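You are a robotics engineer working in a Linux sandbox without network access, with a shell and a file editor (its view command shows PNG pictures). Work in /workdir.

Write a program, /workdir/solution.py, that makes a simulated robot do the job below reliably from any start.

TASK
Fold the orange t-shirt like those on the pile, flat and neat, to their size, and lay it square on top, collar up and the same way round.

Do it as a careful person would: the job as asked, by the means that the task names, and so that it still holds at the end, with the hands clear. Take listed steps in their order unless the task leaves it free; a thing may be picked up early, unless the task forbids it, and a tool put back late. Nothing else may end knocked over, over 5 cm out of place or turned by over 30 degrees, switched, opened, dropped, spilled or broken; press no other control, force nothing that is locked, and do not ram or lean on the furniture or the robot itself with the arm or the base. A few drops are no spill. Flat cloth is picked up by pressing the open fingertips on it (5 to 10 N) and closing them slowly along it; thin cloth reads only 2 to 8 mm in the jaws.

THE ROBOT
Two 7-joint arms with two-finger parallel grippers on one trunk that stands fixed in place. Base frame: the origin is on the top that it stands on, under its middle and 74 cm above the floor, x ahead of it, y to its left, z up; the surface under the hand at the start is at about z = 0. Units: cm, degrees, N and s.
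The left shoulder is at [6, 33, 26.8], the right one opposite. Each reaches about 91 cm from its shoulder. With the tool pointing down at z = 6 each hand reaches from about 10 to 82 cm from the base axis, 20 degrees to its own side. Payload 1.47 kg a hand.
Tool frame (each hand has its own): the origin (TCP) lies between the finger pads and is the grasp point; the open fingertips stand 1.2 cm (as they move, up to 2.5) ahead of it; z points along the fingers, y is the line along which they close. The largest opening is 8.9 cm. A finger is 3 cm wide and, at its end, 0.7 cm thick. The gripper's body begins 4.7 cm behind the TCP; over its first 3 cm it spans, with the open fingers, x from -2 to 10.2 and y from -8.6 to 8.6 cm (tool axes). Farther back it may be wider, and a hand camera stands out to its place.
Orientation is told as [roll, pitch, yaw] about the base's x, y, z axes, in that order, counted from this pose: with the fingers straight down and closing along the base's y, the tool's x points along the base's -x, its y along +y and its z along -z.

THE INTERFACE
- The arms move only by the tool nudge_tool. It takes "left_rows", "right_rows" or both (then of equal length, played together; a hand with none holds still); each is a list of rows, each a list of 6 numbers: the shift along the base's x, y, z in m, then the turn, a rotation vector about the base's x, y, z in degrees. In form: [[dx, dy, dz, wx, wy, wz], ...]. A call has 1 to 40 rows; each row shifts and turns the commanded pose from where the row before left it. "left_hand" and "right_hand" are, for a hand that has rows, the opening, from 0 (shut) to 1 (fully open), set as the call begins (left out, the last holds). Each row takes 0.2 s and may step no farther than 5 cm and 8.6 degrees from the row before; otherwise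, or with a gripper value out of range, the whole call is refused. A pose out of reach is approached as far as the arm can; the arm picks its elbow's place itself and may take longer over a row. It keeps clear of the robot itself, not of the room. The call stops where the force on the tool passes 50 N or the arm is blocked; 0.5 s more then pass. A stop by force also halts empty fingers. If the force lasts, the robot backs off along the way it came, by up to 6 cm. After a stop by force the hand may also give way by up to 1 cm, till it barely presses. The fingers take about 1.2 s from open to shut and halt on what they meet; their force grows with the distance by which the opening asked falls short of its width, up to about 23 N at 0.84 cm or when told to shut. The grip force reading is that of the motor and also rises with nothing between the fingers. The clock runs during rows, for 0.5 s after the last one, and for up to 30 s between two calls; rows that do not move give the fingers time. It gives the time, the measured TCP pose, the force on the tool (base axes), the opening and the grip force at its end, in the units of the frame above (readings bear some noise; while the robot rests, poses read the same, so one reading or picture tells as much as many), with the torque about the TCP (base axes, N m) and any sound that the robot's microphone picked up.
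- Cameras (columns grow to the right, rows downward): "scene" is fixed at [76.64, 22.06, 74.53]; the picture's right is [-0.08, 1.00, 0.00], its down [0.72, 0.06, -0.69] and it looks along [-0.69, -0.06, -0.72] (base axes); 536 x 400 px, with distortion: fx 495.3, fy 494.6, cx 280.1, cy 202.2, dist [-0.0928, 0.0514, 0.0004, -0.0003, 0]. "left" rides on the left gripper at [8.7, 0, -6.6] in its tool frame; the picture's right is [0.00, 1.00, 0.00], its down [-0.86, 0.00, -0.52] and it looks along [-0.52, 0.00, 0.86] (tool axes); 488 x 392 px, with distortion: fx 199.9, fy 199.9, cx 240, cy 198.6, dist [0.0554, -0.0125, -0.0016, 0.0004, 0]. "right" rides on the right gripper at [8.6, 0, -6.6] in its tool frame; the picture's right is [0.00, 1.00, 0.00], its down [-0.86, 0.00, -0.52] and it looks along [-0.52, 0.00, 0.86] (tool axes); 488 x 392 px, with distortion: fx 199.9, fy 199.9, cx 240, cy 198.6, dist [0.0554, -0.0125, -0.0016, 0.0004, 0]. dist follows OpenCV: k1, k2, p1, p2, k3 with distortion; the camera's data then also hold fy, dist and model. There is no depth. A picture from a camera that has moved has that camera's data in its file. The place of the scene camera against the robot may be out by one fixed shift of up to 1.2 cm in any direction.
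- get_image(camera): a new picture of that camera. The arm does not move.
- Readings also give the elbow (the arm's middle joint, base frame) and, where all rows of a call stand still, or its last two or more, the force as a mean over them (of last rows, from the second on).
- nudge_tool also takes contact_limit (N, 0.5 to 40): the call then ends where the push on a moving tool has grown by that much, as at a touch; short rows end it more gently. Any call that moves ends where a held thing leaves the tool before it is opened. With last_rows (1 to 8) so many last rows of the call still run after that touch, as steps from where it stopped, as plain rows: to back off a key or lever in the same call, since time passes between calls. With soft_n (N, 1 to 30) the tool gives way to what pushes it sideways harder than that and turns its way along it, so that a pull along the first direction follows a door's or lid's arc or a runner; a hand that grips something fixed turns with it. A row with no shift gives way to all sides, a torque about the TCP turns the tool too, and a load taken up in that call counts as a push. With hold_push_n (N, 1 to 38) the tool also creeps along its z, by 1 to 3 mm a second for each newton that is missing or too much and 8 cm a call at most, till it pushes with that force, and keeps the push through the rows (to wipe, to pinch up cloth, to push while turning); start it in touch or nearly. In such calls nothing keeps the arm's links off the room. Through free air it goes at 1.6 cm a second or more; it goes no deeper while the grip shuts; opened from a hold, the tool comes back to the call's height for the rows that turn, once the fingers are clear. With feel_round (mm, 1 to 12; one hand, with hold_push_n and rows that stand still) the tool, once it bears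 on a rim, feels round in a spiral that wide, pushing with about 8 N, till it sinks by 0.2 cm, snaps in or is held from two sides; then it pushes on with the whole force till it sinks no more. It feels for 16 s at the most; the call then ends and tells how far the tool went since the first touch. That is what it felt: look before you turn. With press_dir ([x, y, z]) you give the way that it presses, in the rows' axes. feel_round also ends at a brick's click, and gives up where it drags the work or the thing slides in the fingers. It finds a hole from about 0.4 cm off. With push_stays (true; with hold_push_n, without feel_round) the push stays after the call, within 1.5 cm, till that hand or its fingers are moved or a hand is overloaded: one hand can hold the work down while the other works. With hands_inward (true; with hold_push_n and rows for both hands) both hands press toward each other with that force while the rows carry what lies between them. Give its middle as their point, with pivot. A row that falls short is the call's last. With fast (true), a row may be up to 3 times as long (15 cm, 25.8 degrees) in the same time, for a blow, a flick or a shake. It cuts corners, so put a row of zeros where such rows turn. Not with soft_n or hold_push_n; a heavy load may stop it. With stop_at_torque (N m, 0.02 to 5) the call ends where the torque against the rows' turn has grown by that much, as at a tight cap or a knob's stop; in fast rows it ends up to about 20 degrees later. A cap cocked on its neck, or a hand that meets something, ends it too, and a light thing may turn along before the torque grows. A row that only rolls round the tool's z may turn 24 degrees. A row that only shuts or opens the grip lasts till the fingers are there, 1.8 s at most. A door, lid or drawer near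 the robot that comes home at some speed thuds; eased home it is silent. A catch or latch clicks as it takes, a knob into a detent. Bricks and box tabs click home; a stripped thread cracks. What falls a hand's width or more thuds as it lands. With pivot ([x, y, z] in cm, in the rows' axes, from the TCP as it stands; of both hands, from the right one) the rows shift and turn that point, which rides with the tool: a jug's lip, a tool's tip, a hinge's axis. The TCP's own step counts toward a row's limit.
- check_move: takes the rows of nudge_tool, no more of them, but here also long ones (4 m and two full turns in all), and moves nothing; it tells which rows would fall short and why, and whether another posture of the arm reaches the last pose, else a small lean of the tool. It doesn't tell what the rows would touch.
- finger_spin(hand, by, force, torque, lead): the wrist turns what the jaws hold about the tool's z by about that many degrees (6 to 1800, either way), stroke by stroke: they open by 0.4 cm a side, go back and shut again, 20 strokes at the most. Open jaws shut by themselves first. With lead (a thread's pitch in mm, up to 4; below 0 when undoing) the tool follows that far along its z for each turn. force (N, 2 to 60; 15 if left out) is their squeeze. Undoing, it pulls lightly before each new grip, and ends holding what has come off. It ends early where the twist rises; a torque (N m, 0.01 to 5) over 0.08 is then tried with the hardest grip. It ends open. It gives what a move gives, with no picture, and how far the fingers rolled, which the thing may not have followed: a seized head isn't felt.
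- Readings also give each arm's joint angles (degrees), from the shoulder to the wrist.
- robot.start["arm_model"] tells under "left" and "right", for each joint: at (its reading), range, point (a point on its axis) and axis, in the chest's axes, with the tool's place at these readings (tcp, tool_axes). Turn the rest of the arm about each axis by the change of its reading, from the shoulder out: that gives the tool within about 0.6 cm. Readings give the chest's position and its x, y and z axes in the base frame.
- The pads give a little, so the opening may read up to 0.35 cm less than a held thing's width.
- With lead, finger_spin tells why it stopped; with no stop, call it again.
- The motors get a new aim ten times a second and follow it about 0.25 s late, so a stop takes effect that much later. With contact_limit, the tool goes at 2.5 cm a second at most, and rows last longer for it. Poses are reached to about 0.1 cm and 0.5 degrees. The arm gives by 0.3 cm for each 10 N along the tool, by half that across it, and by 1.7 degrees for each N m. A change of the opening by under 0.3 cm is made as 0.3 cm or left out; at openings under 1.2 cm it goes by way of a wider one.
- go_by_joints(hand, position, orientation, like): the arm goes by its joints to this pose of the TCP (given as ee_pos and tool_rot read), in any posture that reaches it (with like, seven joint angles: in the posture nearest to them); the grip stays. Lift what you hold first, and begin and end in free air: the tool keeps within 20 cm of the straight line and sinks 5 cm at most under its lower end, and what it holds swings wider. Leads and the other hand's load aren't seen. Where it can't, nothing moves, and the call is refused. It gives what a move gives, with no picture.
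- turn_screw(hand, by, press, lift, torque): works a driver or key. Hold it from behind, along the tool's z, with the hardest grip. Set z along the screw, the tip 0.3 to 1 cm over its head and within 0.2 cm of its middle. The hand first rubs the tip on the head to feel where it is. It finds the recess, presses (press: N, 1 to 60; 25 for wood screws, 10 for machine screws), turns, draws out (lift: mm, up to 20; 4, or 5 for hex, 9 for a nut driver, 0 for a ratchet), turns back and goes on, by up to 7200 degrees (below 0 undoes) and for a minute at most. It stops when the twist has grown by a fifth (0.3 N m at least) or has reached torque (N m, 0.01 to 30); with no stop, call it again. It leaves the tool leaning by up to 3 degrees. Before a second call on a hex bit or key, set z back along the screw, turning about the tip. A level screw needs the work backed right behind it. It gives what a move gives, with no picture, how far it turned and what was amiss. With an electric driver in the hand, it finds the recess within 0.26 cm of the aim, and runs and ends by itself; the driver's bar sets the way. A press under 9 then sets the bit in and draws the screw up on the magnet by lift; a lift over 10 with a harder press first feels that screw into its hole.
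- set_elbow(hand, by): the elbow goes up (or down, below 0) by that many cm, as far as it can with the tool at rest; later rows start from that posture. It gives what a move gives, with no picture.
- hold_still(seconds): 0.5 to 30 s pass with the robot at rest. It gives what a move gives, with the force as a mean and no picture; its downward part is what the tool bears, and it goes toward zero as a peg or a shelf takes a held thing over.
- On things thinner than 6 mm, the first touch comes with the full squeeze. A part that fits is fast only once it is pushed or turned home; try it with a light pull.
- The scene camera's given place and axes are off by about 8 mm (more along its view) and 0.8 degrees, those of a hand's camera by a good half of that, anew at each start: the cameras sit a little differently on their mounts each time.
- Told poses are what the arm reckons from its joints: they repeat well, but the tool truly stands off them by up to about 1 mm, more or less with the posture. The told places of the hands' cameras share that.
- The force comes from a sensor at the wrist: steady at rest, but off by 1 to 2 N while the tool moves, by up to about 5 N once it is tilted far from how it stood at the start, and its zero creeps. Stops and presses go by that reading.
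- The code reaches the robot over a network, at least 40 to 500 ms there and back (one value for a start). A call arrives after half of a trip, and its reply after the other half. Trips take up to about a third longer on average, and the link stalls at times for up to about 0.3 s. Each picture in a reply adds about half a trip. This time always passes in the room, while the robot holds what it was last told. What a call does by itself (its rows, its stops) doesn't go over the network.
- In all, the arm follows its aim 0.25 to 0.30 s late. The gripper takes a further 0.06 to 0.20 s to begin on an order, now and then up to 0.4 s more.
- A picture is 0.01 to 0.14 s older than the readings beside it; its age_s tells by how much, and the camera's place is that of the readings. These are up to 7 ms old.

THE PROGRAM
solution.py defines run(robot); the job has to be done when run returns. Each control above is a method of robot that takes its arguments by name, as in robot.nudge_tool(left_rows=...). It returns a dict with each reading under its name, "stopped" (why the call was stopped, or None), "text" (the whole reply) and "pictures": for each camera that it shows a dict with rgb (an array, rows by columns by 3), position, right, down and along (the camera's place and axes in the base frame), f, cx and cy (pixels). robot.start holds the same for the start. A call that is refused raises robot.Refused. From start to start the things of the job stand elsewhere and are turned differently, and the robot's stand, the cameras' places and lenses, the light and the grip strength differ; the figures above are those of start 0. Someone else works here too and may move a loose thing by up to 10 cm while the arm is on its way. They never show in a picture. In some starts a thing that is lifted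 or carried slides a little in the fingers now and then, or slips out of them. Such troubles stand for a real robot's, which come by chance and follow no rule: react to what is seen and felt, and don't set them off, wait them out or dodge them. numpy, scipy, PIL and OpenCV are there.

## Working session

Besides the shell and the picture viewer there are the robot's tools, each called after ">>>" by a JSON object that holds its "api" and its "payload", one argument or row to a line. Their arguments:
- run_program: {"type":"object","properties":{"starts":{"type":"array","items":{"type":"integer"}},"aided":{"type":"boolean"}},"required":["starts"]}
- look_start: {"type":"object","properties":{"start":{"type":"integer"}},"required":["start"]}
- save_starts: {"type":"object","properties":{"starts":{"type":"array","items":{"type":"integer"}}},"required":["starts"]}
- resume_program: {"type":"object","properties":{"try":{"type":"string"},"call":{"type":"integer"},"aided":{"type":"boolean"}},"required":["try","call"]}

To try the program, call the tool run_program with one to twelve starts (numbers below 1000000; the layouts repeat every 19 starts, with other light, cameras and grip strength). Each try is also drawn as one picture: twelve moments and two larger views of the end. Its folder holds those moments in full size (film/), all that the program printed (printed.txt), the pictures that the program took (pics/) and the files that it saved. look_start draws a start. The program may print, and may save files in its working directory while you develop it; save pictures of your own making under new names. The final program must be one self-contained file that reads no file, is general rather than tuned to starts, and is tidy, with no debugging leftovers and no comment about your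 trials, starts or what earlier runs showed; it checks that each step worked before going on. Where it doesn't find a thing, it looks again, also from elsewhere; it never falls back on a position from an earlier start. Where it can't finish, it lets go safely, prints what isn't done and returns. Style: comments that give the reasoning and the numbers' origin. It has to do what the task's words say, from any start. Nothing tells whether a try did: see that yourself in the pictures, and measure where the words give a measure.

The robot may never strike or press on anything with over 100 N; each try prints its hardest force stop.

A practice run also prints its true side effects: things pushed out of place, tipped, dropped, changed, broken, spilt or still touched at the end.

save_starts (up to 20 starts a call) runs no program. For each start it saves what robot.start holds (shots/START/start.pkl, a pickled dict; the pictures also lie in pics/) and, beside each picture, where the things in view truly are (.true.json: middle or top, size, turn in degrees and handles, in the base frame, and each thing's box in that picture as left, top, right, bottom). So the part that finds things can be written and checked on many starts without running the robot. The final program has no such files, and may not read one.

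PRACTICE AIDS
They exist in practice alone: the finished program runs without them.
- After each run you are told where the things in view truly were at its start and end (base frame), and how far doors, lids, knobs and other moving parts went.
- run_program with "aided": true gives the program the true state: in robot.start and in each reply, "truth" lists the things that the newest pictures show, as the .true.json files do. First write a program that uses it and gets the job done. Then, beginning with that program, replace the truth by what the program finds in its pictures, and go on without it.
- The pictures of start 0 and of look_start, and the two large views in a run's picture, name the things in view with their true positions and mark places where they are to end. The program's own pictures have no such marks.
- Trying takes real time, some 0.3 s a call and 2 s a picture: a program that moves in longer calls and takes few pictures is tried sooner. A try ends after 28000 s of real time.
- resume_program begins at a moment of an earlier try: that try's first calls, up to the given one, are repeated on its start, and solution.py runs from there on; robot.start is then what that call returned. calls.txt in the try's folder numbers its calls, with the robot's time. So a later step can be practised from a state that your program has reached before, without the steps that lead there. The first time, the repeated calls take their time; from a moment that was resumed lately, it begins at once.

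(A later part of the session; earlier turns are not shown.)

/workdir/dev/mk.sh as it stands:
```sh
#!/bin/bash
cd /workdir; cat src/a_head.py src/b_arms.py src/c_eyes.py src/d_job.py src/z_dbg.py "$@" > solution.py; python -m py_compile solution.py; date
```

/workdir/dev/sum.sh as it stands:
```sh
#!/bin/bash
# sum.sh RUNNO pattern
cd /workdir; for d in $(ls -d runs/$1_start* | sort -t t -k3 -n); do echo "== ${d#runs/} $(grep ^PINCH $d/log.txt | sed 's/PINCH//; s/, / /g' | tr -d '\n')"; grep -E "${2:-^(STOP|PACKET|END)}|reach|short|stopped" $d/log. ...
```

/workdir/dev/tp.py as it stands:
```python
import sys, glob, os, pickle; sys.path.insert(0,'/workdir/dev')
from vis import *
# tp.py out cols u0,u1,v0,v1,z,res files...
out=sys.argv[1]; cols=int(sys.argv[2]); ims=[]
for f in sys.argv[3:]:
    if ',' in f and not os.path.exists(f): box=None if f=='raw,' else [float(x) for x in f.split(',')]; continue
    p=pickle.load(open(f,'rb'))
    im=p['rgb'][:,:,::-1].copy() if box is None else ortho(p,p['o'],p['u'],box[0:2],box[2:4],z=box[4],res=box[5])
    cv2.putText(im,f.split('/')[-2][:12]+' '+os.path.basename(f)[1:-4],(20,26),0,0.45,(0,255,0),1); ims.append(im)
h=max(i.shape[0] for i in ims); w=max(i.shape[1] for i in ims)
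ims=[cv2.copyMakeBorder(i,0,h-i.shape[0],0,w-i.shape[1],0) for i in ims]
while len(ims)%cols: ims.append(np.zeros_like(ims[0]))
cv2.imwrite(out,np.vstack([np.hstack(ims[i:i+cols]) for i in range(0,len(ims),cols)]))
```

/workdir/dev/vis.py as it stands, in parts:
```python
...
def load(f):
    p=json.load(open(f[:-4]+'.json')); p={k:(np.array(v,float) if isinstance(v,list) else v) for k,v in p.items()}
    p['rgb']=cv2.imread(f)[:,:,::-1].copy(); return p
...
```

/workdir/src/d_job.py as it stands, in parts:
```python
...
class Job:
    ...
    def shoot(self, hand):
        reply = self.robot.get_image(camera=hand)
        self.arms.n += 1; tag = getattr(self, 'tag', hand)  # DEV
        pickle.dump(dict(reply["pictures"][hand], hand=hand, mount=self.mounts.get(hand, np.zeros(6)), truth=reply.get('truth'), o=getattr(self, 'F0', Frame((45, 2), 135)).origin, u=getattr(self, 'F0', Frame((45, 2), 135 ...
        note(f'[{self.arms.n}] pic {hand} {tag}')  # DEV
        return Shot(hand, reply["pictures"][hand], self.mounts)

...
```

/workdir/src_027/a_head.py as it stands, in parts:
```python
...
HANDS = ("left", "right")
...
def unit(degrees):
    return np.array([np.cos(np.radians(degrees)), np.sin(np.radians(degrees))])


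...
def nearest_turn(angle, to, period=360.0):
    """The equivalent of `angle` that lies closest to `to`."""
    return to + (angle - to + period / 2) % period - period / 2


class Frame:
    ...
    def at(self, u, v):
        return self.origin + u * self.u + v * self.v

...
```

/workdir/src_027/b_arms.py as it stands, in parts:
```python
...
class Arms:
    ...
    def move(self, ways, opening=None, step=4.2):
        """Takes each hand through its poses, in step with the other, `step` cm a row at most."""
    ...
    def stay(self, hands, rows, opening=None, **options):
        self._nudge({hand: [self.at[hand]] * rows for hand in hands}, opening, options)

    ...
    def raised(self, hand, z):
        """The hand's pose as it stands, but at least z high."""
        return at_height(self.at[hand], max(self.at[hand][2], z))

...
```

```bash
cd /workdir; python dev/g.py 028 end; dev/sum.sh 028 '^(TWIST|END|TROUBLE)' | cut -c1-200; python dev/tp.py tmp/b.png 6 -13,13,-13,13,7.5,0.09 runs/028_start*/*_end.pkl
```

```text
 190 end   a 124 c ( -0.9  -0.3) neck (  9.5   0.0) hem (  7.4  -4.7) (  7.9   2.9) cor (  8.4  -8.6) (  8.9   8.5) ( -9.9  -7.7) ( -9.5   7.3) top 9.8
 199 end   a 147 c ( -0.9   0.2) neck (  8.2   0.5) hem (  9.1  -3.2) (  9.1   5.2) cor (  9.2  -7.5) (  8.7   8.9) ( -8.3  -7.8) ( -9.1   7.8) top 9.9
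 205 end   a 167 c ( -0.8   0.4) neck (  9.2   1.5) hem (  8.8  -2.0) (  8.2   4.8) cor (  9.0  -7.2) (  7.3   9.8) ( -7.0  -8.6) ( -9.9   7.9) top 10.1
 210 end   a 110 c ( -0.8  -0.2) neck (  9.4   0.1) hem (  8.3  -3.8) (  8.1   4.3) cor (  8.8  -8.4) (  8.3   8.7) ( -8.8  -8.2) ( -8.8   7.5) top 9.5
 211 end   a 133 c ( -0.3   0.2) neck (  9.6  -0.1) hem (  8.4  -5.3) (  9.1   4.5) cor (  8.8  -8.6) (  8.5   9.2) ( -7.5  -7.0) ( -9.0   7.5) top 10.3
 213 end   a 109 c ( -1.1   0.1) neck (  8.8   0.3) hem (  8.7  -3.7) (  7.8   4.5) cor (  8.2  -8.3) (  7.9   8.8) ( -8.4  -7.9) ( -9.5   7.8) top 9.9
 214 end   a 107 c ( -0.8  -0.0) neck (  8.9  -1.6) hem (  7.7  -4.4) (  8.9   3.9) cor (  7.8  -9.2) (  8.1   8.1) ( -8.6  -5.0) ( -9.0   8.0) top 9.9
 216 end   a 155 c ( -0.7   0.1) neck (  9.6   0.9) hem (  8.1  -3.8) (  7.8   3.4) cor (  8.9  -8.0) (  8.7   7.8) ( -8.8  -7.6) ( -9.3   7.5) top 10.0
 220 end   a 108 c ( -0.8   0.3) neck (  8.9  -0.0) hem (  7.5  -4.9) (  8.2   3.5) cor (  8.4  -8.1) (  8.5   8.3) ( -8.3  -4.7) ( -9.6   8.1) top 10.1
 221 end   a  55 c ( -0.0   1.4) neck ( -0.0  -8.8) hem ( -4.0  -6.5) (  1.0  -6.6) cor (  8.4  -7.9) (  7.4   9.8) ( -8.0  -8.9) ( -7.7   5.9) top 10.5
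 223 end   a 146 c ( -0.3   0.4) neck (  9.8   0.2) hem (  8.9  -1.9) (  8.5   5.3) cor (  8.9  -7.8) (  7.7  10.1) ( -8.3  -7.6) ( -9.1   7.6) top 9.6
== 028_start190  [0.41 0.35] [0.51 0.49] [0.35 0.32] [0.59 0.76] [0.41]
TWIST wayL 16.07 -7.97 11.23 1.63
TWIST edgeL 12.87 -6.62 12.1 2.74
END overhang [0.73, 0.91] shift [0.93, -0.08] height 2.56
== 028_start198  [0.28 0.25] [0.25 0.4] [0.28 0.0] [0.28 0.0] [0.28 0.0] [0.2 0.0]
TROUBLE a pinch caught no cloth
TROUBLE a pinch caught no cloth
TROUBLE a pinch caught no cloth
TROUBLE a pinch caught no cloth
== 028_start199  [0.36 0.32] [0.4 0.24] [0.32 0.36] [0.6 0.64] [0.4]
TWIST wayL 15.39 -8.15 11.18 1.52
TWIST edgeL 12.22 -4.7 12.89 4.09
END overhang [0.29, 0.28] shift [0.02, 0.13] height 2.93
== 028_start205  [0.39 0.32] [0.23 0.28] [0.37 0.44] [0.69 0.6] [0.39]
TWIST wayL 15.4 -7.43 10.84 1.71
TWIST edgeL 11.63 -4.59 8.72 2.06
END overhang [1.08, 0.89] shift [0.26, 0.28] height 2.43
== 028_start210  [0.39 0.36] [0.39 0.25] [0.36 0.36] [0.31 0.64] [0.48 0.64] [0.45]
TROUBLE a pinch did not take all plies of the fold
TWIST wayL 15.46 -7.71 11.72 2.0
TWIST edgeL 12.19 -3.42 13.08 4.83
END overhang [0.67, 0.35] shift [0.86, -0.71] height 2.84
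== 028_start211  [0.48 0.4] [0.29 0.35] [0.45 0.35] [0.61 0.64] [0.64]
TWIST wayL 15.67 -8.28 11.95 1.83
TWIST edgeL 13.04 -4.41 13.59 4.59
END overhang [0.7, 0.44] shift [1.0, -0.4] height 3.17
== 028_start213  [0.28 0.36] [0.44 0.36] [0.36 0.32] [0.68 0.68] [0.68]
TWIST wayL 14.8 -8.35 10.43 1.04
TWIST edgeL 12.81 -4.61 8.65 2.02
END overhang [0.3, 0.3] shift [0.33, -0.49] height 3.12
== 028_start214  [0.28 0.4] [0.36 0.32] [0.36 0.4] [0.44 0.6] [0.52]
TWIST wayL 16.14 -8.48 11.59 1.56
TWIST edgeL 13.65 -4.76 13.5 4.37
END overhang [0.78, 0.27] shift [0.13, -1.31] height 3.51
== 028_start216  [0.46 0.34] [0.49 0.34] [0.34 0.42] [0.3 0.61] [0.53 0.65] [0.46]
TROUBLE a pinch did not take all plies of the fold
TWIST wayL 15.73 -7.26 11.42 2.08
TWIST edgeL 11.86 -4.1 12.41 4.16
END overhang [0.72, -0.15] shift [0.72, -0.02] height 3.2
== 028_start220  [0.41 0.24] [0.44 0.24] [0.32 0.41] [0.56 0.71] [0.48]
TWIST wayL 15.65 -8.33 10.79 1.23
TWIST edgeL 13.23 -4.74 12.96 4.11
END overhang [0.77, -0.06] shift [0.47, -0.42] height 3.47
== 028_start221  [0.27 0.36] [0.32 0.27] [0.32 0.36] [0.48 0.61] [0.57]
TWIST wayL 15.8 -7.01 10.82 1.9
TWIST edgeL 11.66 -3.93 14.61 5.34
END overhang [0.51, -0.84] shift [0.84, -0.85] height 4.07
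== 028_start223  [0.41 0.41] [0.48 0.48] [0.31 0.41] [0.71 0.68] [0.37]
TWIST wayL 16.13 -8.93 9.47 0.27
TWIST edgeL 14.3 -5.64 11.6 2.98
END overhang [1.35, 0.88] shift [0.71, -0.07] height 2.48
```

View /workdir/tmp/b.png

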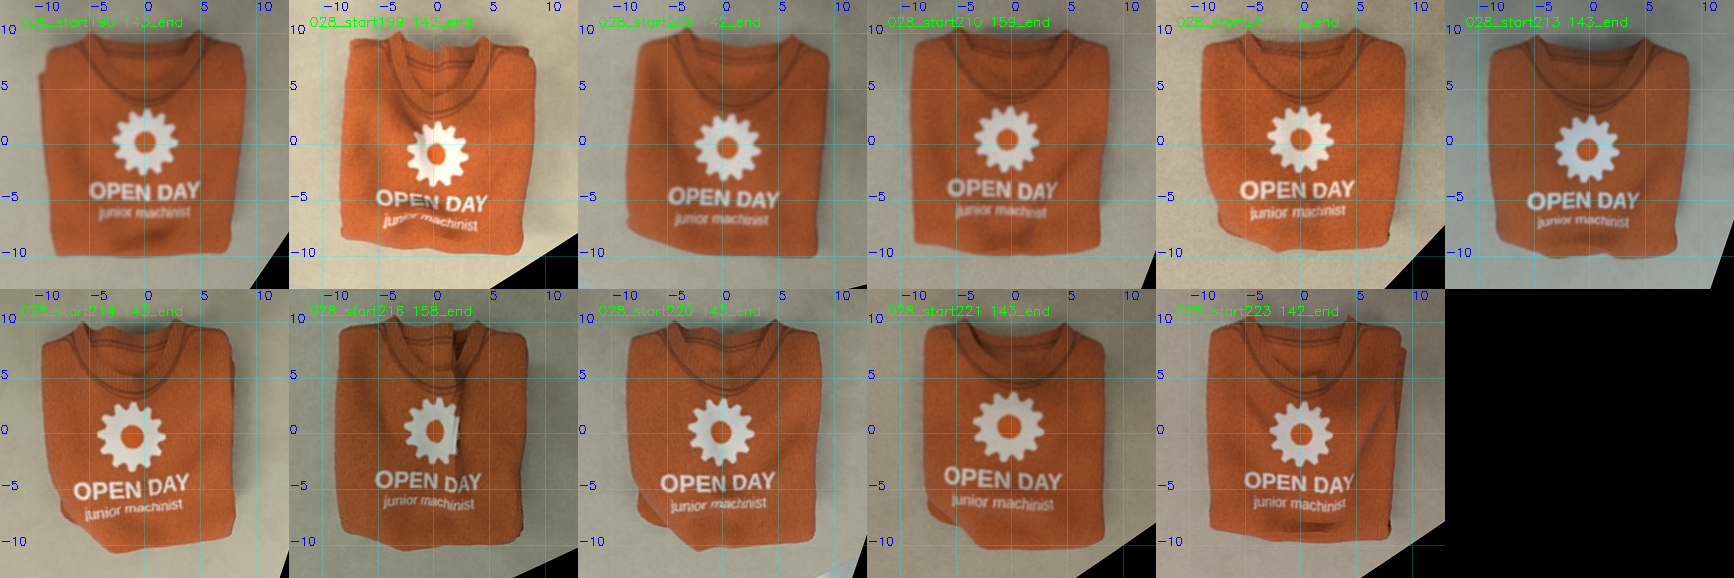

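```bash
cd /workdir; python dev/g.py 027 end; grep -H ^VAR runs/027_start*/log.txt; python dev/tp.py tmp/b.png 6 -13,13,-13,13,7.5,0.09 runs/027_start*/*_end.pkl
```

```text
 190 end   a 124 c ( -1.3   0.5) neck (  9.4   1.5) hem (  6.8  -3.3) (  7.1   4.0) cor (  8.6  -7.9) (  7.7   9.9) ( -8.6  -8.1) (-10.1   7.5) top 9.9
 193 end   a 116 c ( -0.7   0.8) neck (  9.2   1.3) hem (  9.0  -2.0) (  8.0   5.6) cor (  9.0  -7.2) (  7.4  10.1) ( -8.7  -7.4) ( -9.5   8.1) top 9.4
 194 end   a 109 c ( -1.3   0.4) neck (  8.5  -0.2) hem (  6.5  -4.7) (  7.5   3.5) cor (  8.2  -8.0) (  8.0   8.4) ( -8.0  -5.2) ( -9.1   8.3) top 10.3
 196 end   a 104 c ( -0.7   0.0) neck (  9.2   0.2) hem (  8.5  -3.8) (  8.8   4.0) cor (  8.2  -8.9) (  8.3   8.7) ( -9.1  -7.9) ( -8.8   8.0) top 9.3
 197 end   a 155 c ( -0.5   0.4) neck (  9.7   0.1) hem (  8.4  -3.3) (  8.4   4.8) cor (  8.9  -7.9) (  8.7   8.9) ( -8.2  -7.0) ( -9.0   8.3) top 9.4
 198 end   a 125 c ( -0.8   0.9) neck (  9.5   2.9) hem (  7.8  -4.4) (  7.4   4.3) cor (  9.4  -6.5) (  8.1  10.6) ( -8.2  -8.1) (-10.1   7.7) top 9.6
 199 end   a 147 c ( -1.1   0.9) neck (  9.0   2.0) hem (  7.8  -2.5) (  7.4   5.2) cor (  9.1  -6.5) (  7.8  10.3) ( -8.4  -7.2) (-10.0   8.3) top 10.1
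 200 end   a 116 c ( -0.5   0.4) neck ( 10.2   0.5) hem (  8.0  -3.3) (  7.3   5.2) cor (  9.7  -7.8) (  9.2   9.0) ( -8.5  -7.4) ( -9.1   7.3) top 10.0
 202 end   a 145 c ( -0.7   0.5) neck (  9.5  -0.1) hem (  8.9  -2.8) (  8.2   4.2) cor (  8.2  -8.3) (  8.8   8.2) ( -7.1  -6.8) ( -9.0   7.7) top 10.1
 203 end   a 167 c ( -0.9   0.2) neck (  9.0   0.5) hem (  9.0  -3.3) (  8.4   4.3) cor (  8.6  -8.6) (  7.6   9.2) ( -8.4  -7.8) ( -9.8   7.7) top 9.6
 205 end   a 167 c ( -0.6   0.5) neck (  9.5   2.5) hem (  8.5  -2.4) (  7.5   7.3) cor (  9.9  -6.2) (  7.5  10.6) ( -7.7  -8.2) ( -9.7   7.4) top 9.8
 207 end   a 143 c ( -1.0   0.6) neck (  8.7   0.3) hem (  9.1  -2.5) (  8.5   5.4) cor (  9.2  -6.8) (  7.5   9.8) ( -8.3  -7.2) ( -9.6   8.1) top 9.8
runs/027_start190/log.txt:VAR 0 {'zp': 10}
runs/027_start193/log.txt:VAR 3 {'zp': 10, 'pitch': 30}
runs/027_start194/log.txt:VAR 4 {'zp': 10}
runs/027_start196/log.txt:VAR 6 {'zp': 10, 'pitch': 30}
runs/027_start197/log.txt:VAR 7 {'zp': 10}
runs/027_start198/log.txt:VAR 8 {'zp': 10, 'pitch': 30}
runs/027_start199/log.txt:VAR 9 {'zp': 10}
runs/027_start200/log.txt:VAR 10 {'zp': 10, 'pitch': 30}
runs/027_start202/log.txt:VAR 12 {'zp': 10}
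runs/027_start203/log.txt:VAR 13 {'zp': 10, 'pitch': 30}
runs/027_start205/log.txt:VAR 15 {'zp': 10, 'pitch': 30}
runs/027_start207/log.txt:VAR 17 {'zp': 10}
```

View /workdir/tmp/b.png

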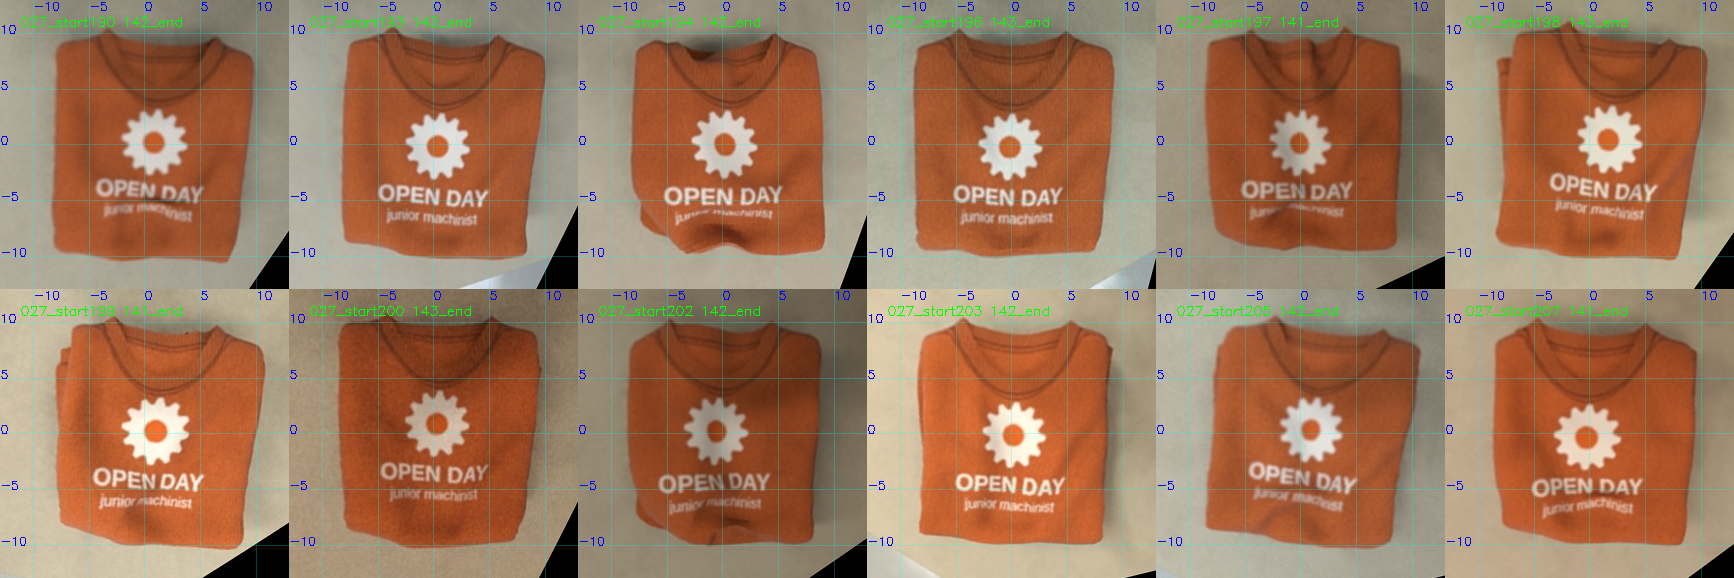

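```bash
cd /workdir; fs=""; for s in 214 216 220 221; do for t in top5 wayL edgeL midL laidL; do fs="$fs $(ls runs/028_start$s/*_$t.pkl | tail -1)"; done; done; python dev/tp.py tmp/a.png 5 raw, $fs; python -c "
import cv2; im=cv2.imread('/workdir/tmp/a.png'); print(im.shape); cv2.imwrite('/workdir/tmp/a.png',cv2.resize(im,None,fx=0.8,fy=0.8,interpolation=cv2.INTER_AREA))"
```

```text
(1568, 2440, 3)
```

View /workdir/tmp/a.png

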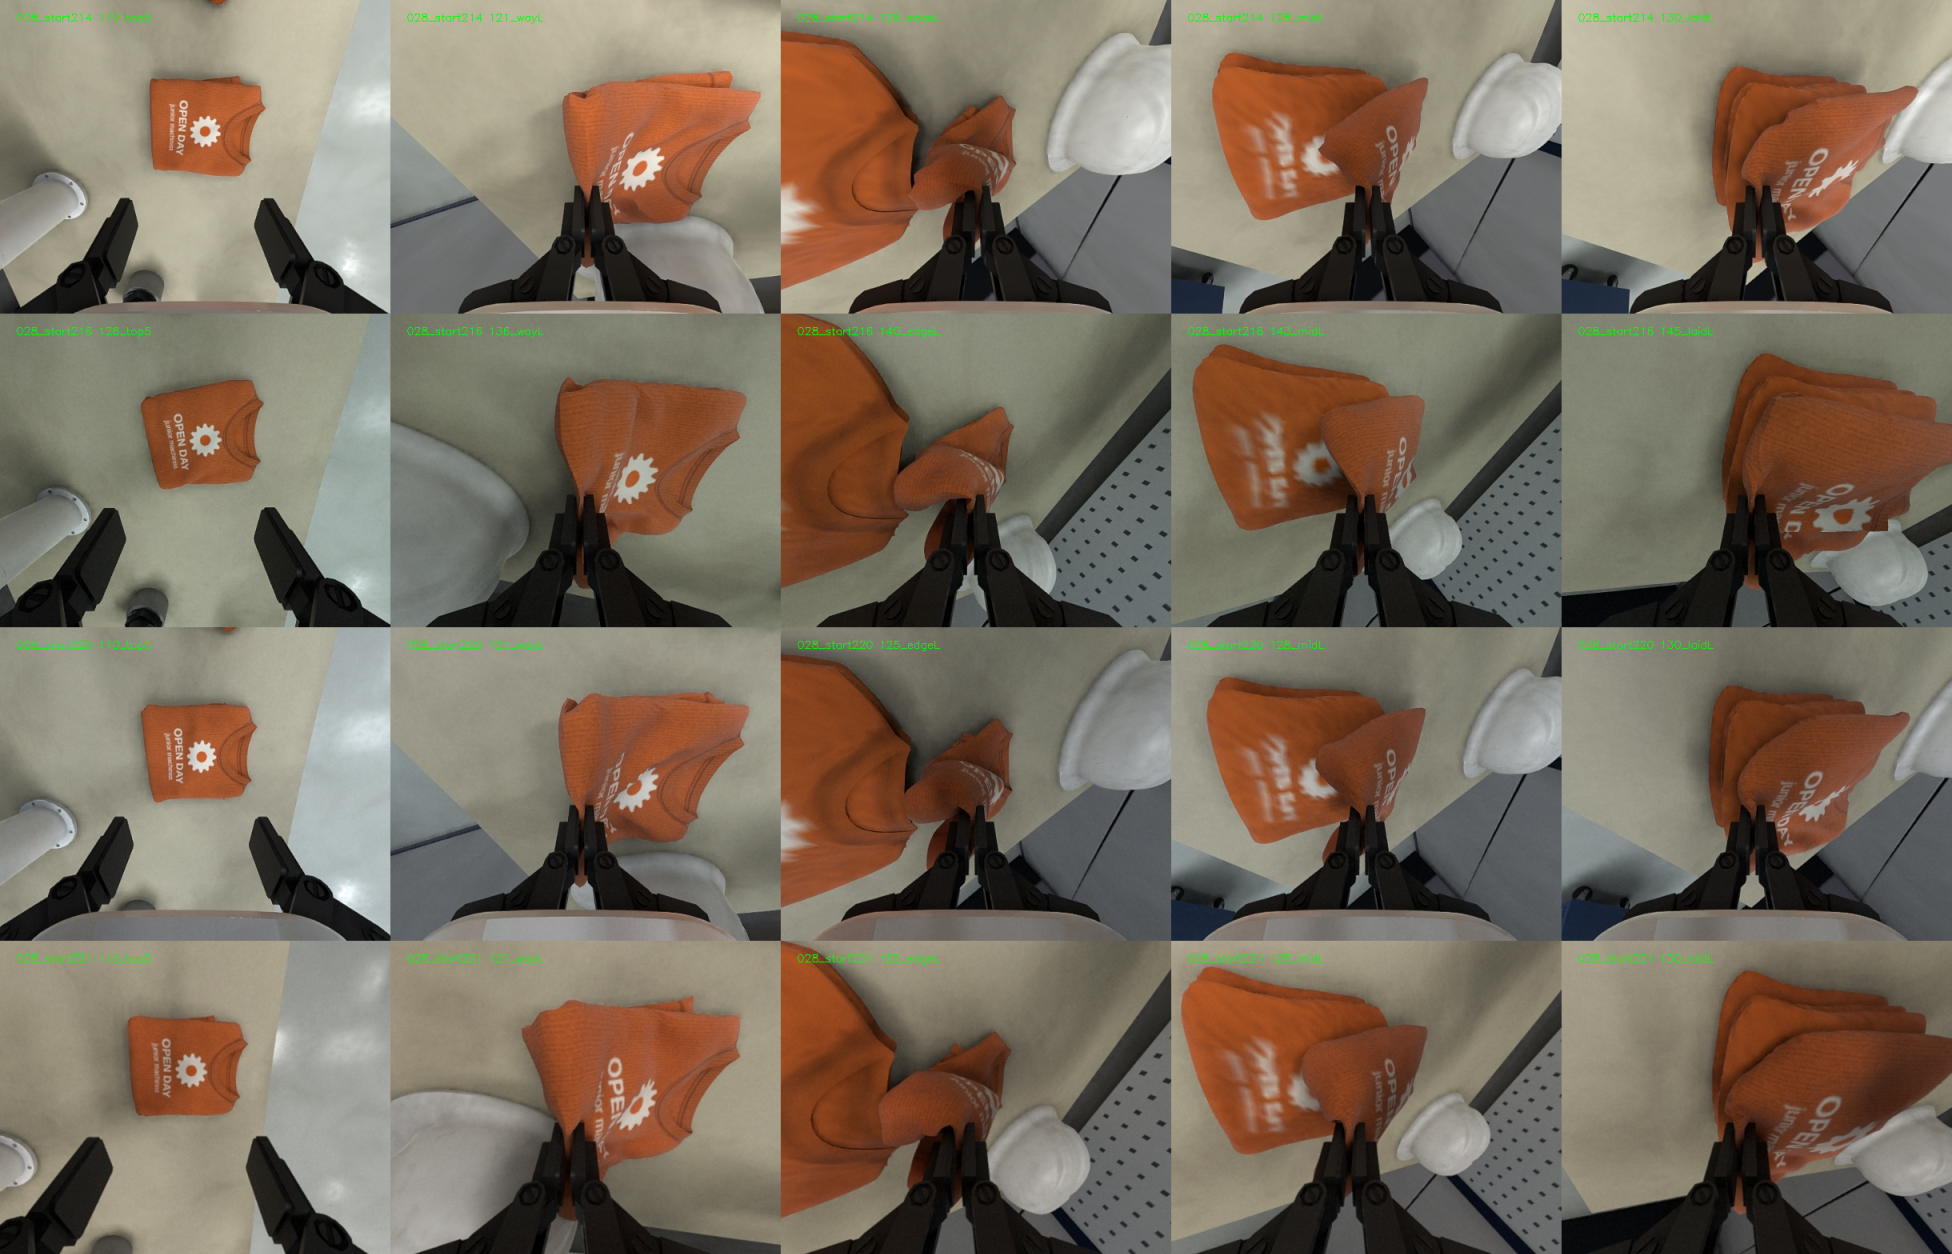

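```bash
cd /workdir; python - <<'E'
import glob,pickle,numpy as np
for d in sorted(glob.glob('runs/028_start*')):
    out=[]
    for tag in ('top0','top1','top3','top4','top5','end'):
        f=sorted(glob.glob(f'{d}/p*_{tag}.pkl'))
        if not f: continue
        T=pickle.load(open(f[-1],'rb'))['truth'] or []
        S=[t for t in T if t['name']=='orange t-shirt']
        if S: out.append('%s %.1f'%(tag,S[0]['top_z']))
    print(d[-3:],out)
T=pickle.load(open(glob.glob('runs/028_start221/*_end.pkl')[0],'rb'))['truth']
for t in T: print(t)
E
cat > tmp/r198.py <<'E'
def run(robot):
    job=Job(robot); a=job.arms
    for h in HANDS:
        q=robot.start[h+'_joint angles']; p=a.at[h]
        p[3]=nearest_turn(p[3],-230)
    def pics(t):
        job.tag=t+'L'; job.shoot('left')
        r=robot.get_image(camera='scene'); cv2.imwrite(t+'_scene.png',np.asarray(r['pictures']['scene']['rgb'])[:,:,::-1])
    pics('a')
    a.stay(HANDS,1,5.0); pics('b')
    v=unit(133.64-90)
    a.move({hand: [a.at[hand] + np.r_[out * v, up, 0, 0, 0] for out, up in ((2, 0), (3, 2))] for hand in HANDS}, step=1.4); pics('c')
    a.move({'left':[a.raised('left',10)],'right':[a.raised('right',14)]},8.9); pics('d')
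    a.move({'left':[a.at['left']+np.r_[5*v,2,0,0,0]]},8.9); pics('e')
E
dev/mk.sh tmp/r198.py
```

```text
190 ['top0 2.1', 'top1 2.4', 'top3 3.3', 'top4 3.8', 'top5 3.8', 'end 9.8']
198 ['top0 2.2', 'top1 3.5']
199 ['top0 2.2', 'top1 2.4', 'top3 5.0', 'top4 3.7', 'top5 3.7', 'end 9.9']
205 ['top0 2.5', 'top1 2.7', 'top3 3.6', 'top4 3.7', 'top5 3.7', 'end 10.1']
210 ['top0 2.1', 'top1 2.3', 'top3 3.3', 'top4 4.3', 'top5 4.3', 'end 9.5']
211 ['top0 2.1', 'top1 2.6', 'top3 4.3', 'top4 3.9', 'top5 3.9', 'end 10.3']
213 ['top0 2.1', 'top1 2.6', 'top3 3.8', 'top4 3.6', 'top5 3.6', 'end 9.9']
214 ['top0 2.1', 'top1 2.5', 'top3 3.4', 'top4 3.6', 'top5 3.6', 'end 9.9']
216 ['top0 2.1', 'top1 2.3', 'top3 3.1', 'top4 3.7', 'top5 3.7', 'end 10.0']
220 ['top0 2.2', 'top1 2.7', 'top3 3.3', 'top4 3.7', 'top5 3.7', 'end 10.1']
221 ['top0 2.3', 'top1 2.6', 'top3 4.3', 'top4 3.9', 'top5 3.9', 'end 10.5']
223 ['top0 2.2', 'top1 2.4', 'top3 3.5', 'top4 3.6', 'top5 3.6', 'end 9.6']
{'name': 'orange t-shirt', 'centre': [66.1, 46.7, 7.8], 'corners': [[77.3, 47.9, 7.5], [63.3, 58.9, 6.5], [53.1, 46.1, 6.8], [65.4, 37.8, 7.2]], 'top_z': 10.5, 'own_corners': [[57.4, 47.9, 7.9], [60.2, 52.1, 7.3], [63.4, 44.3, 8.5], [66.5, 50.4, 8.1]], 'lies_open': 0.26, 'neck': [57.8, 52.5, 6.3]}
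{'name': 'folded orange t-shirt', 'centre': [65.0, 47.5, 5.1], 'size': [18.0, 19.9, 2.0], 'yaw': 55.0, 'tilt': 0, 'foot_top_z': [4.1, 6.1]}
{'name': 'folded orange t-shirt', 'centre': [64.4, 47.7, 3.0], 'size': [18.0, 19.9, 2.0], 'yaw': 57.0, 'tilt': 0, 'foot_top_z': [1.8, 4.3]}
{'name': 'folded orange t-shirt', 'centre': [64.5, 46.9, 1.0], 'size': [18.0, 19.9, 2.0], 'yaw': 54.0, 'tilt': 0, 'foot_top_z': [-0.2, 2.2]}
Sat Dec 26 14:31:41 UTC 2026
```

>>> {"api": "resume_program", "payload": {
  "try": "028_start198",
  "call": 53,
  "aided": true
}}

```text
start 198: the program ran to its end; ended at 119 s after 14 calls; force stops 0; side effects: none; picture: runs/029_start198/film.png
truly, at the start (base frame, cm): orange t-shirt middle [34.3, 15.1, 0.2], its own corners (two of the hem, then the upper outer ends) [[59.2, 10.4, 0.2], [37.2, -10.1, 0.3], [10.5, 6.8, 0.3], [44.2, 38.2, 0.3]], the middle of its top edge [22.0, 28.3, 0.2], 100% lying open; folded orange t-shirt middle [65.7, 46.2, 5.1], turned 35.0 degrees; folded orange t-shirt middle [65.5, 46.8, 3.0], turned 37.0 degrees; folded orange t-shirt middle [65.5, 45.9, 1.0], turned 34.0 degrees
truly, at the end (base frame, cm): orange t-shirt middle [36.1, 16.3, 0.8], its own corners (two of the hem, then the upper outer ends) [[51.3, 2.9, 1.1], [48.5, 3.1, 1.6], [34.1, 29.9, 2.5], [26.8, 18.1, 1.2]], the middle of its top edge [22.7, 27.9, 0.2], 46% lying open; folded orange t-shirt middle [65.7, 46.2, 5.1], turned 35.0 degrees; folded orange t-shirt middle [65.5, 46.8, 3.0], turned 37.0 degrees; folded orange t-shirt middle [65.5, 45.9, 1.0], turned 34.0 degrees
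```

```bash
cd /workdir; R=runs/029_start198; cat $R/log.txt; python - <<'E'
import cv2,glob,numpy as np,pickle
R='/workdir/runs/029_start198/'
a=[cv2.imread(R+t+'_scene.png')[120:400,60:420] for t in 'abcde']
a=[cv2.resize(x,(488,380)) for x in a]
b=[pickle.load(open(glob.glob(R+f'p*_{t}L.pkl')[0],'rb'))['rgb'][:,:,::-1] for t in 'abcde']
cv2.imwrite('/workdir/tmp/a.png',cv2.resize(np.vstack([np.hstack(a),np.hstack(b)]),None,fx=0.8,fy=0.8))
E
```

```text
[1] pic left aL
[2] t=110.2 real=269 {'left_rows': 1, 'left_hand': 5.0, 'right_rows': 1, 'right_hand': 5.0} 
     l [30.2, 21.8, 2.4, -251.6, -0.1, -0.0] F [-0.1, 0.0, 0.1] w 5.05 g 0.1 q [-1, -19, 31, 169, 20, 29, -61]
     r [44.5, -1.1, 2.4, -226.6, -0.1, -0.1] F [0.3, -0.1, 0.5] w 4.95 g 0.0 q [29, 21, 10, 121, -6, 37, 90]
[3] pic left bL
[4] t=113.6 real=291 {'left_rows': 4, 'right_rows': 4} 
     l [32.2, 23.8, 4.3, -251.6, -0.1, -0.0] F [0.0, 0.0, -0.2] w 5.05 g 0.0 q [-6, -21, 29, 166, 19, 34, -65]
     r [46.7, 0.9, 4.4, -226.6, -0.1, -0.1] F [0.3, 0.1, -0.1] w 4.95 g 0.0 q [30, 23, 10, 113, -6, 42, 90]
[5] pic left cL
[6] t=116.1 real=306 {'left_rows': 3, 'left_hand': 8.9, 'right_rows': 3, 'right_hand': 8.9} 
     l [32.2, 23.8, 10.0, -251.2, -11.8, 4.1] F [-0.1, 0.0, -0.6] w 8.88 g 0.1 q [-10, -20, 29, 151, 10, 59, -61]
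     r [46.7, 1.0, 14.0, -226.6, 0.0, 0.0] F [0.4, 0.2, 0.0] w 8.85 g 0.0 q [29, 15, 11, 108, -3, 56, 88]
[7] pic left dL
[8] t=118.2 real=320 {'left_rows': 2, 'left_hand': 8.9} 
     l [35.9, 27.3, 12.0, -251.2, -11.9, 4.0] F [0.2, 0.0, -0.3] w 8.88 g 0.0 q [-14, -16, 25, 144, 5, 62, -64]
[9] pic left eL
```

View /workdir/tmp/a.png

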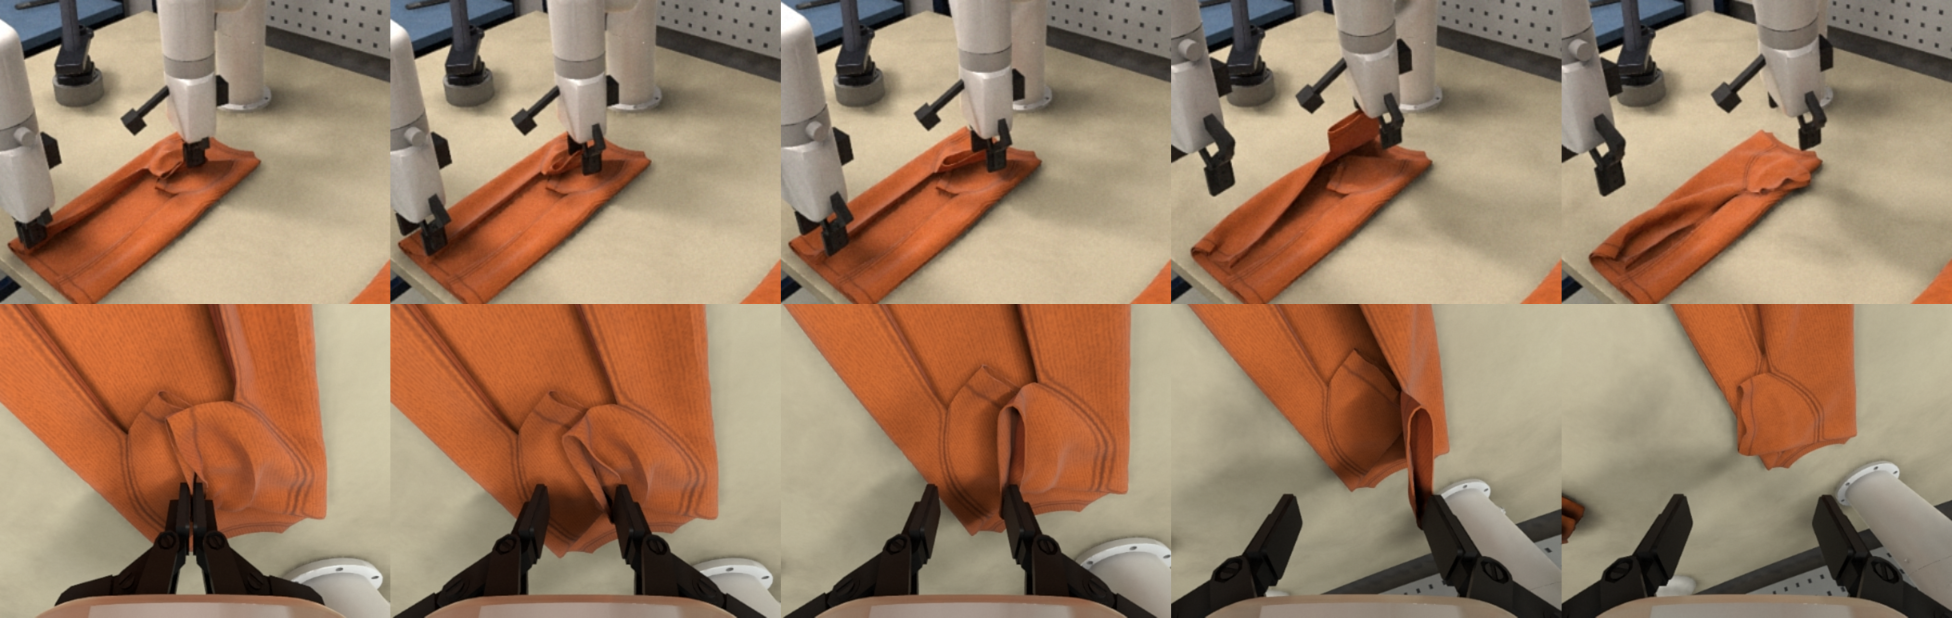

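```bash
cd /workdir; python - <<'E'
import glob,re,ast,numpy as np
for run in ('026','027','028'):
  for d in sorted(glob.glob(f'runs/{run}_start*')):
    L=open(d+'/log.txt').read().split('\n'); out=[]
    for i,l in enumerate(L):
        if 'hold_push_n' in l and '_hand' not in l:
            F=[ast.literal_eval(re.search(r'F (\[.*?\])',x).group(1))[2] for x in L[i+1:i+3] if re.match(r'\s+[lr] ',x)]
            j=i+1+len(F); t0=float(re.search(r't=(\S+)',l).group(1)); m=re.search(r't=(\S+)',L[j])
            out.append('/'.join('%.0f'%f for f in F)+'(%.0fs)'%(float(m.group(1))-t0 if m else 0))
    print(d[5:],*out)
E
ls runs | sed 's/_.*//' | uniq -c | tr '\n' ' '
```

```text
026_start134 8/7(6s) 9/6(6s) 7/8(2s) 7/7(6s) 7/8(3s) 8/7(3s) 7(3s)
026_start135 8/7(3s) 8/6(6s) 8/6(2s) 8/8(2s) 8/7(2s) 7(2s)
026_start138 7/8(2s) 12/5(2s) 6/7(2s) 7/6(2s) 7/7(2s) 6(2s)
026_start141 6/6(2s) 7/5(6s) 7/6(2s) 8/8(2s) 7/8(2s) 7/6(2s) 7/7(3s) 6(2s)
026_start142 7/6(3s) 9/6(6s) 7/6(2s) 9/7(3s) 9/7(2s) 5(6s)
026_start143 6/7(6s) 7/5(6s) 5/6(2s) 7/8(2s) 7/7(2s) 7(2s)
026_start144 6/7(2s) 8/5(6s) 6/6(2s) 6/8(3s) 7/7(2s) 6(3s)
026_start145 7/7(2s) 7/5(6s) 7/6(2s) 6/8(2s) 7/8(2s) 9/7(2s) 7/8(2s) 7(3s)
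026_start146 8/7(2s) 8/5(6s) 6/6(2s) 7/7(3s) 7/7(2s) 6(2s)
026_start147 6/6(2s) 9/6(2s) 7/5(2s) 6/7(2s) 7/6(3s) 6(2s)
026_start149 6/8(3s) 18/6(6s) 6/7(2s) 8/6(2s) 7/6(2s) 6(2s)
026_start151 8/7(6s) 6/5(6s) 7/6(2s) 7/7(2s) 8/8(2s) 6(2s)
027_start190 9/6(3s) 8/6(6s) 6/6(2s) 7/7(2s) 7(3s)
027_start193 8/6(6s) 7/5(6s) 5/6(2s) 7/8(2s) 8(3s)
027_start194 8/6(6s) 8/5(6s) 7/6(2s) 8/6(2s) 7(2s)
027_start196 6/7(3s) 7/5(6s) 4/5(2s) 7/7(2s) 7(6s)
027_start197 8/6(2s) 8/6(2s) 7/6(2s) 7/6(2s) 7(3s)
027_start198 7/7(2s) 5/6(6s) 7/6(2s) 7/8(2s) 8(3s)
027_start199 8/7(2s) 10/6(2s) 5/7(2s) 7/8(2s) 7(6s)
027_start200 8/7(6s) 8/5(3s) 6/6(2s) 8/7(2s) 7(6s)
027_start202 8/6(6s) 6/5(2s) 7/6(2s) 7/7(2s) 6(2s)
027_start203 8/7(2s) 7/4(6s) 6/6(2s) 7/7(2s) 6(2s)
027_start205 7/7(2s) 7/5(6s) 6/7(2s) 7/8(2s) 6(2s)
027_start207 7/7(2s) 7/5(6s) 3/6(2s) 4/7(2s) 6(2s)
028_start190 8/8(3s) 10/5(6s) 6/6(2s) 8/7(2s) 7(3s)
028_start198 7/7(6s) 18/6(6s) 6/7(2s) 6/7(2s) 6/7(2s) 7/9(2s)
028_start199 7/7(3s) 7/5(3s) 5/6(2s) 7/7(2s) 7(2s)
028_start205 7/7(2s) 10/5(2s) 5/7(2s) 7/8(2s) 6(3s)
028_start210 5/7(2s) 9/6(3s) 6/6(2s) 7/7(2s) 8/7(2s) 7(2s)
028_start211 6/7(6s) 8/5(6s) 6/5(2s) 8/4(2s) 8(6s)
028_start213 7/8(6s) 8/7(6s) 7/6(2s) 7/7(2s) 7(6s)
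028_start214 7/6(2s) 17/6(6s) 6/7(2s) 7/7(2s) 7(2s)
028_start216 7/7(2s) 8/5(6s) 6/6(2s) 7/8(2s) 7/7(2s) 7(2s)
028_start220 7/6(2s) 6/6(2s) 6/5(2s) 8/8(2s) 7(2s)
028_start221 6/7(2s) 9/6(6s) 7/6(2s) 7/6(2s) 7(2s)
028_start223 5/7(3s) 5/6(6s) 7/4(2s) 7/7(2s) 8(2s)
      1 002       1 003       2 004       1 005       1 006       4 007       1 008       1 009       1 010      12 011       8 012      12 013       1 014      12 015       4 016       1 017       8 018       1 019       1 020       1 021      12 022      12 023      12 024       1 025      12 026      12 027      12 028       1 029 
```

```bash
cd /workdir; python - <<'E'
import cv2,glob,numpy as np,pickle
R='/workdir/runs/029_start198/'
b=[pickle.load(open(glob.glob(R+f'p*_{t}L.pkl')[0],'rb'))['rgb'][:,:,::-1] for t in 'bcde']
o=[(230,170),(230,170),(270,170),(270,170)]
b=[cv2.resize((255*(x[y0:y0+140,x0:x0+110]/255.)**0.7).astype(np.uint8),None,fx=4,fy=4,interpolation=cv2.INTER_CUBIC) for x,(x0,y0) in zip(b,o)]
cv2.imwrite('/workdir/tmp/a.png',np.hstack(b))
E
```

```text
(no output)
```

View /workdir/tmp/a.png

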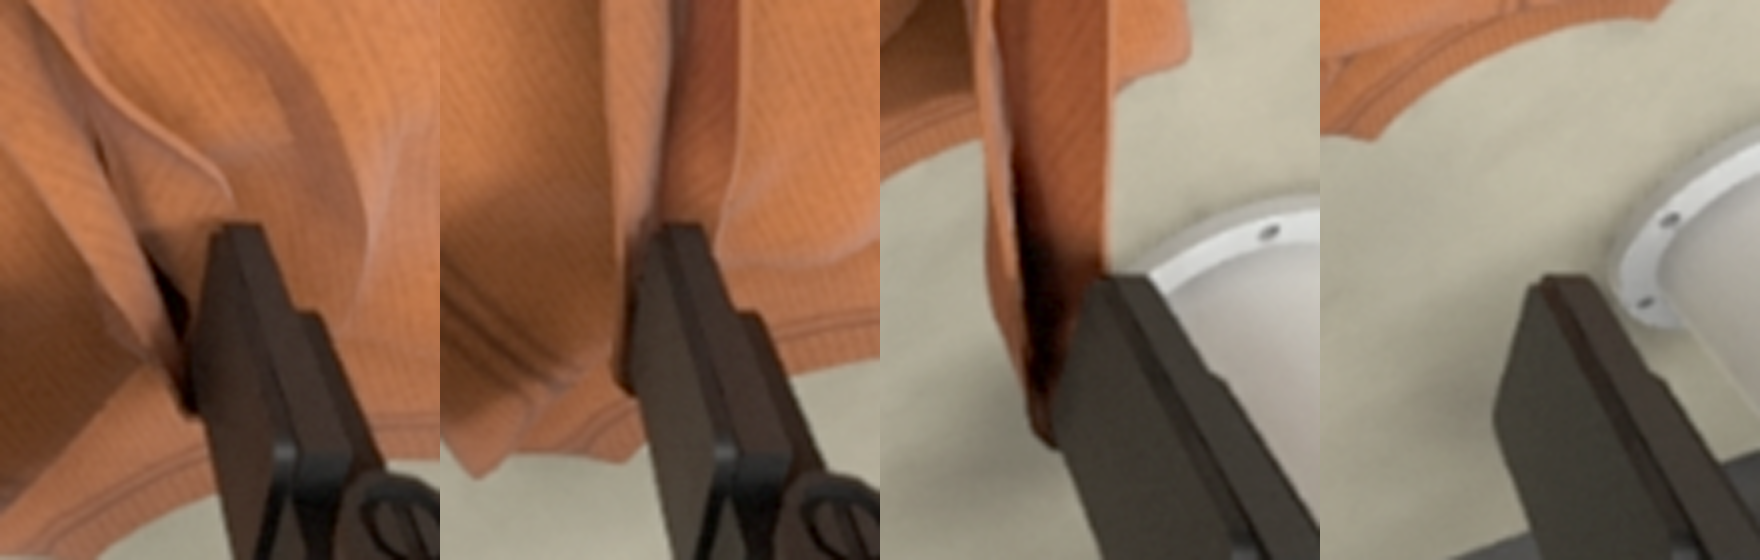

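```bash
cd /workdir; python - <<'E'
import cv2,glob,numpy as np,pickle
rows=[]
for t,box in (('edge',None),('mid',None),('midL',(120,40,380,280)),('laidL',(130,40,390,280))):
    r=[]
    for s in (214,220,221,210,213,190):
        p=pickle.load(open(sorted(glob.glob(f'runs/028_start{s}/p*_{t}.pkl'))[-1],'rb')); im=p['rgb'][:,:,::-1]
        if box is None:
            A=np.array([p['right'],p['down'],p['along']]); S=[x for x in p['truth'] if x['name']=='orange t-shirt'][0]
            q=A@(np.array(S['centre'])-p['position']); x,y=(q[:2]/q[2]*p['f']+[p['cx'],p['cy']]).astype(int)
            c=cv2.copyMakeBorder(im,60,60,60,60,0)[y+60-48:y+60+48,x+60-52:x+60+52]
        else: c=im[box[1]:box[3],box[0]:box[2]]
        c=cv2.resize(c,(312,288),interpolation=cv2.INTER_CUBIC); cv2.putText(c,f'{s} {t}',(5,15),0,0.5,(0,255,0),1); r.append(c)
    rows.append(np.hstack(r))
cv2.imwrite('tmp/a.png',np.vstack(rows))
E
```

```text
(no output)
```

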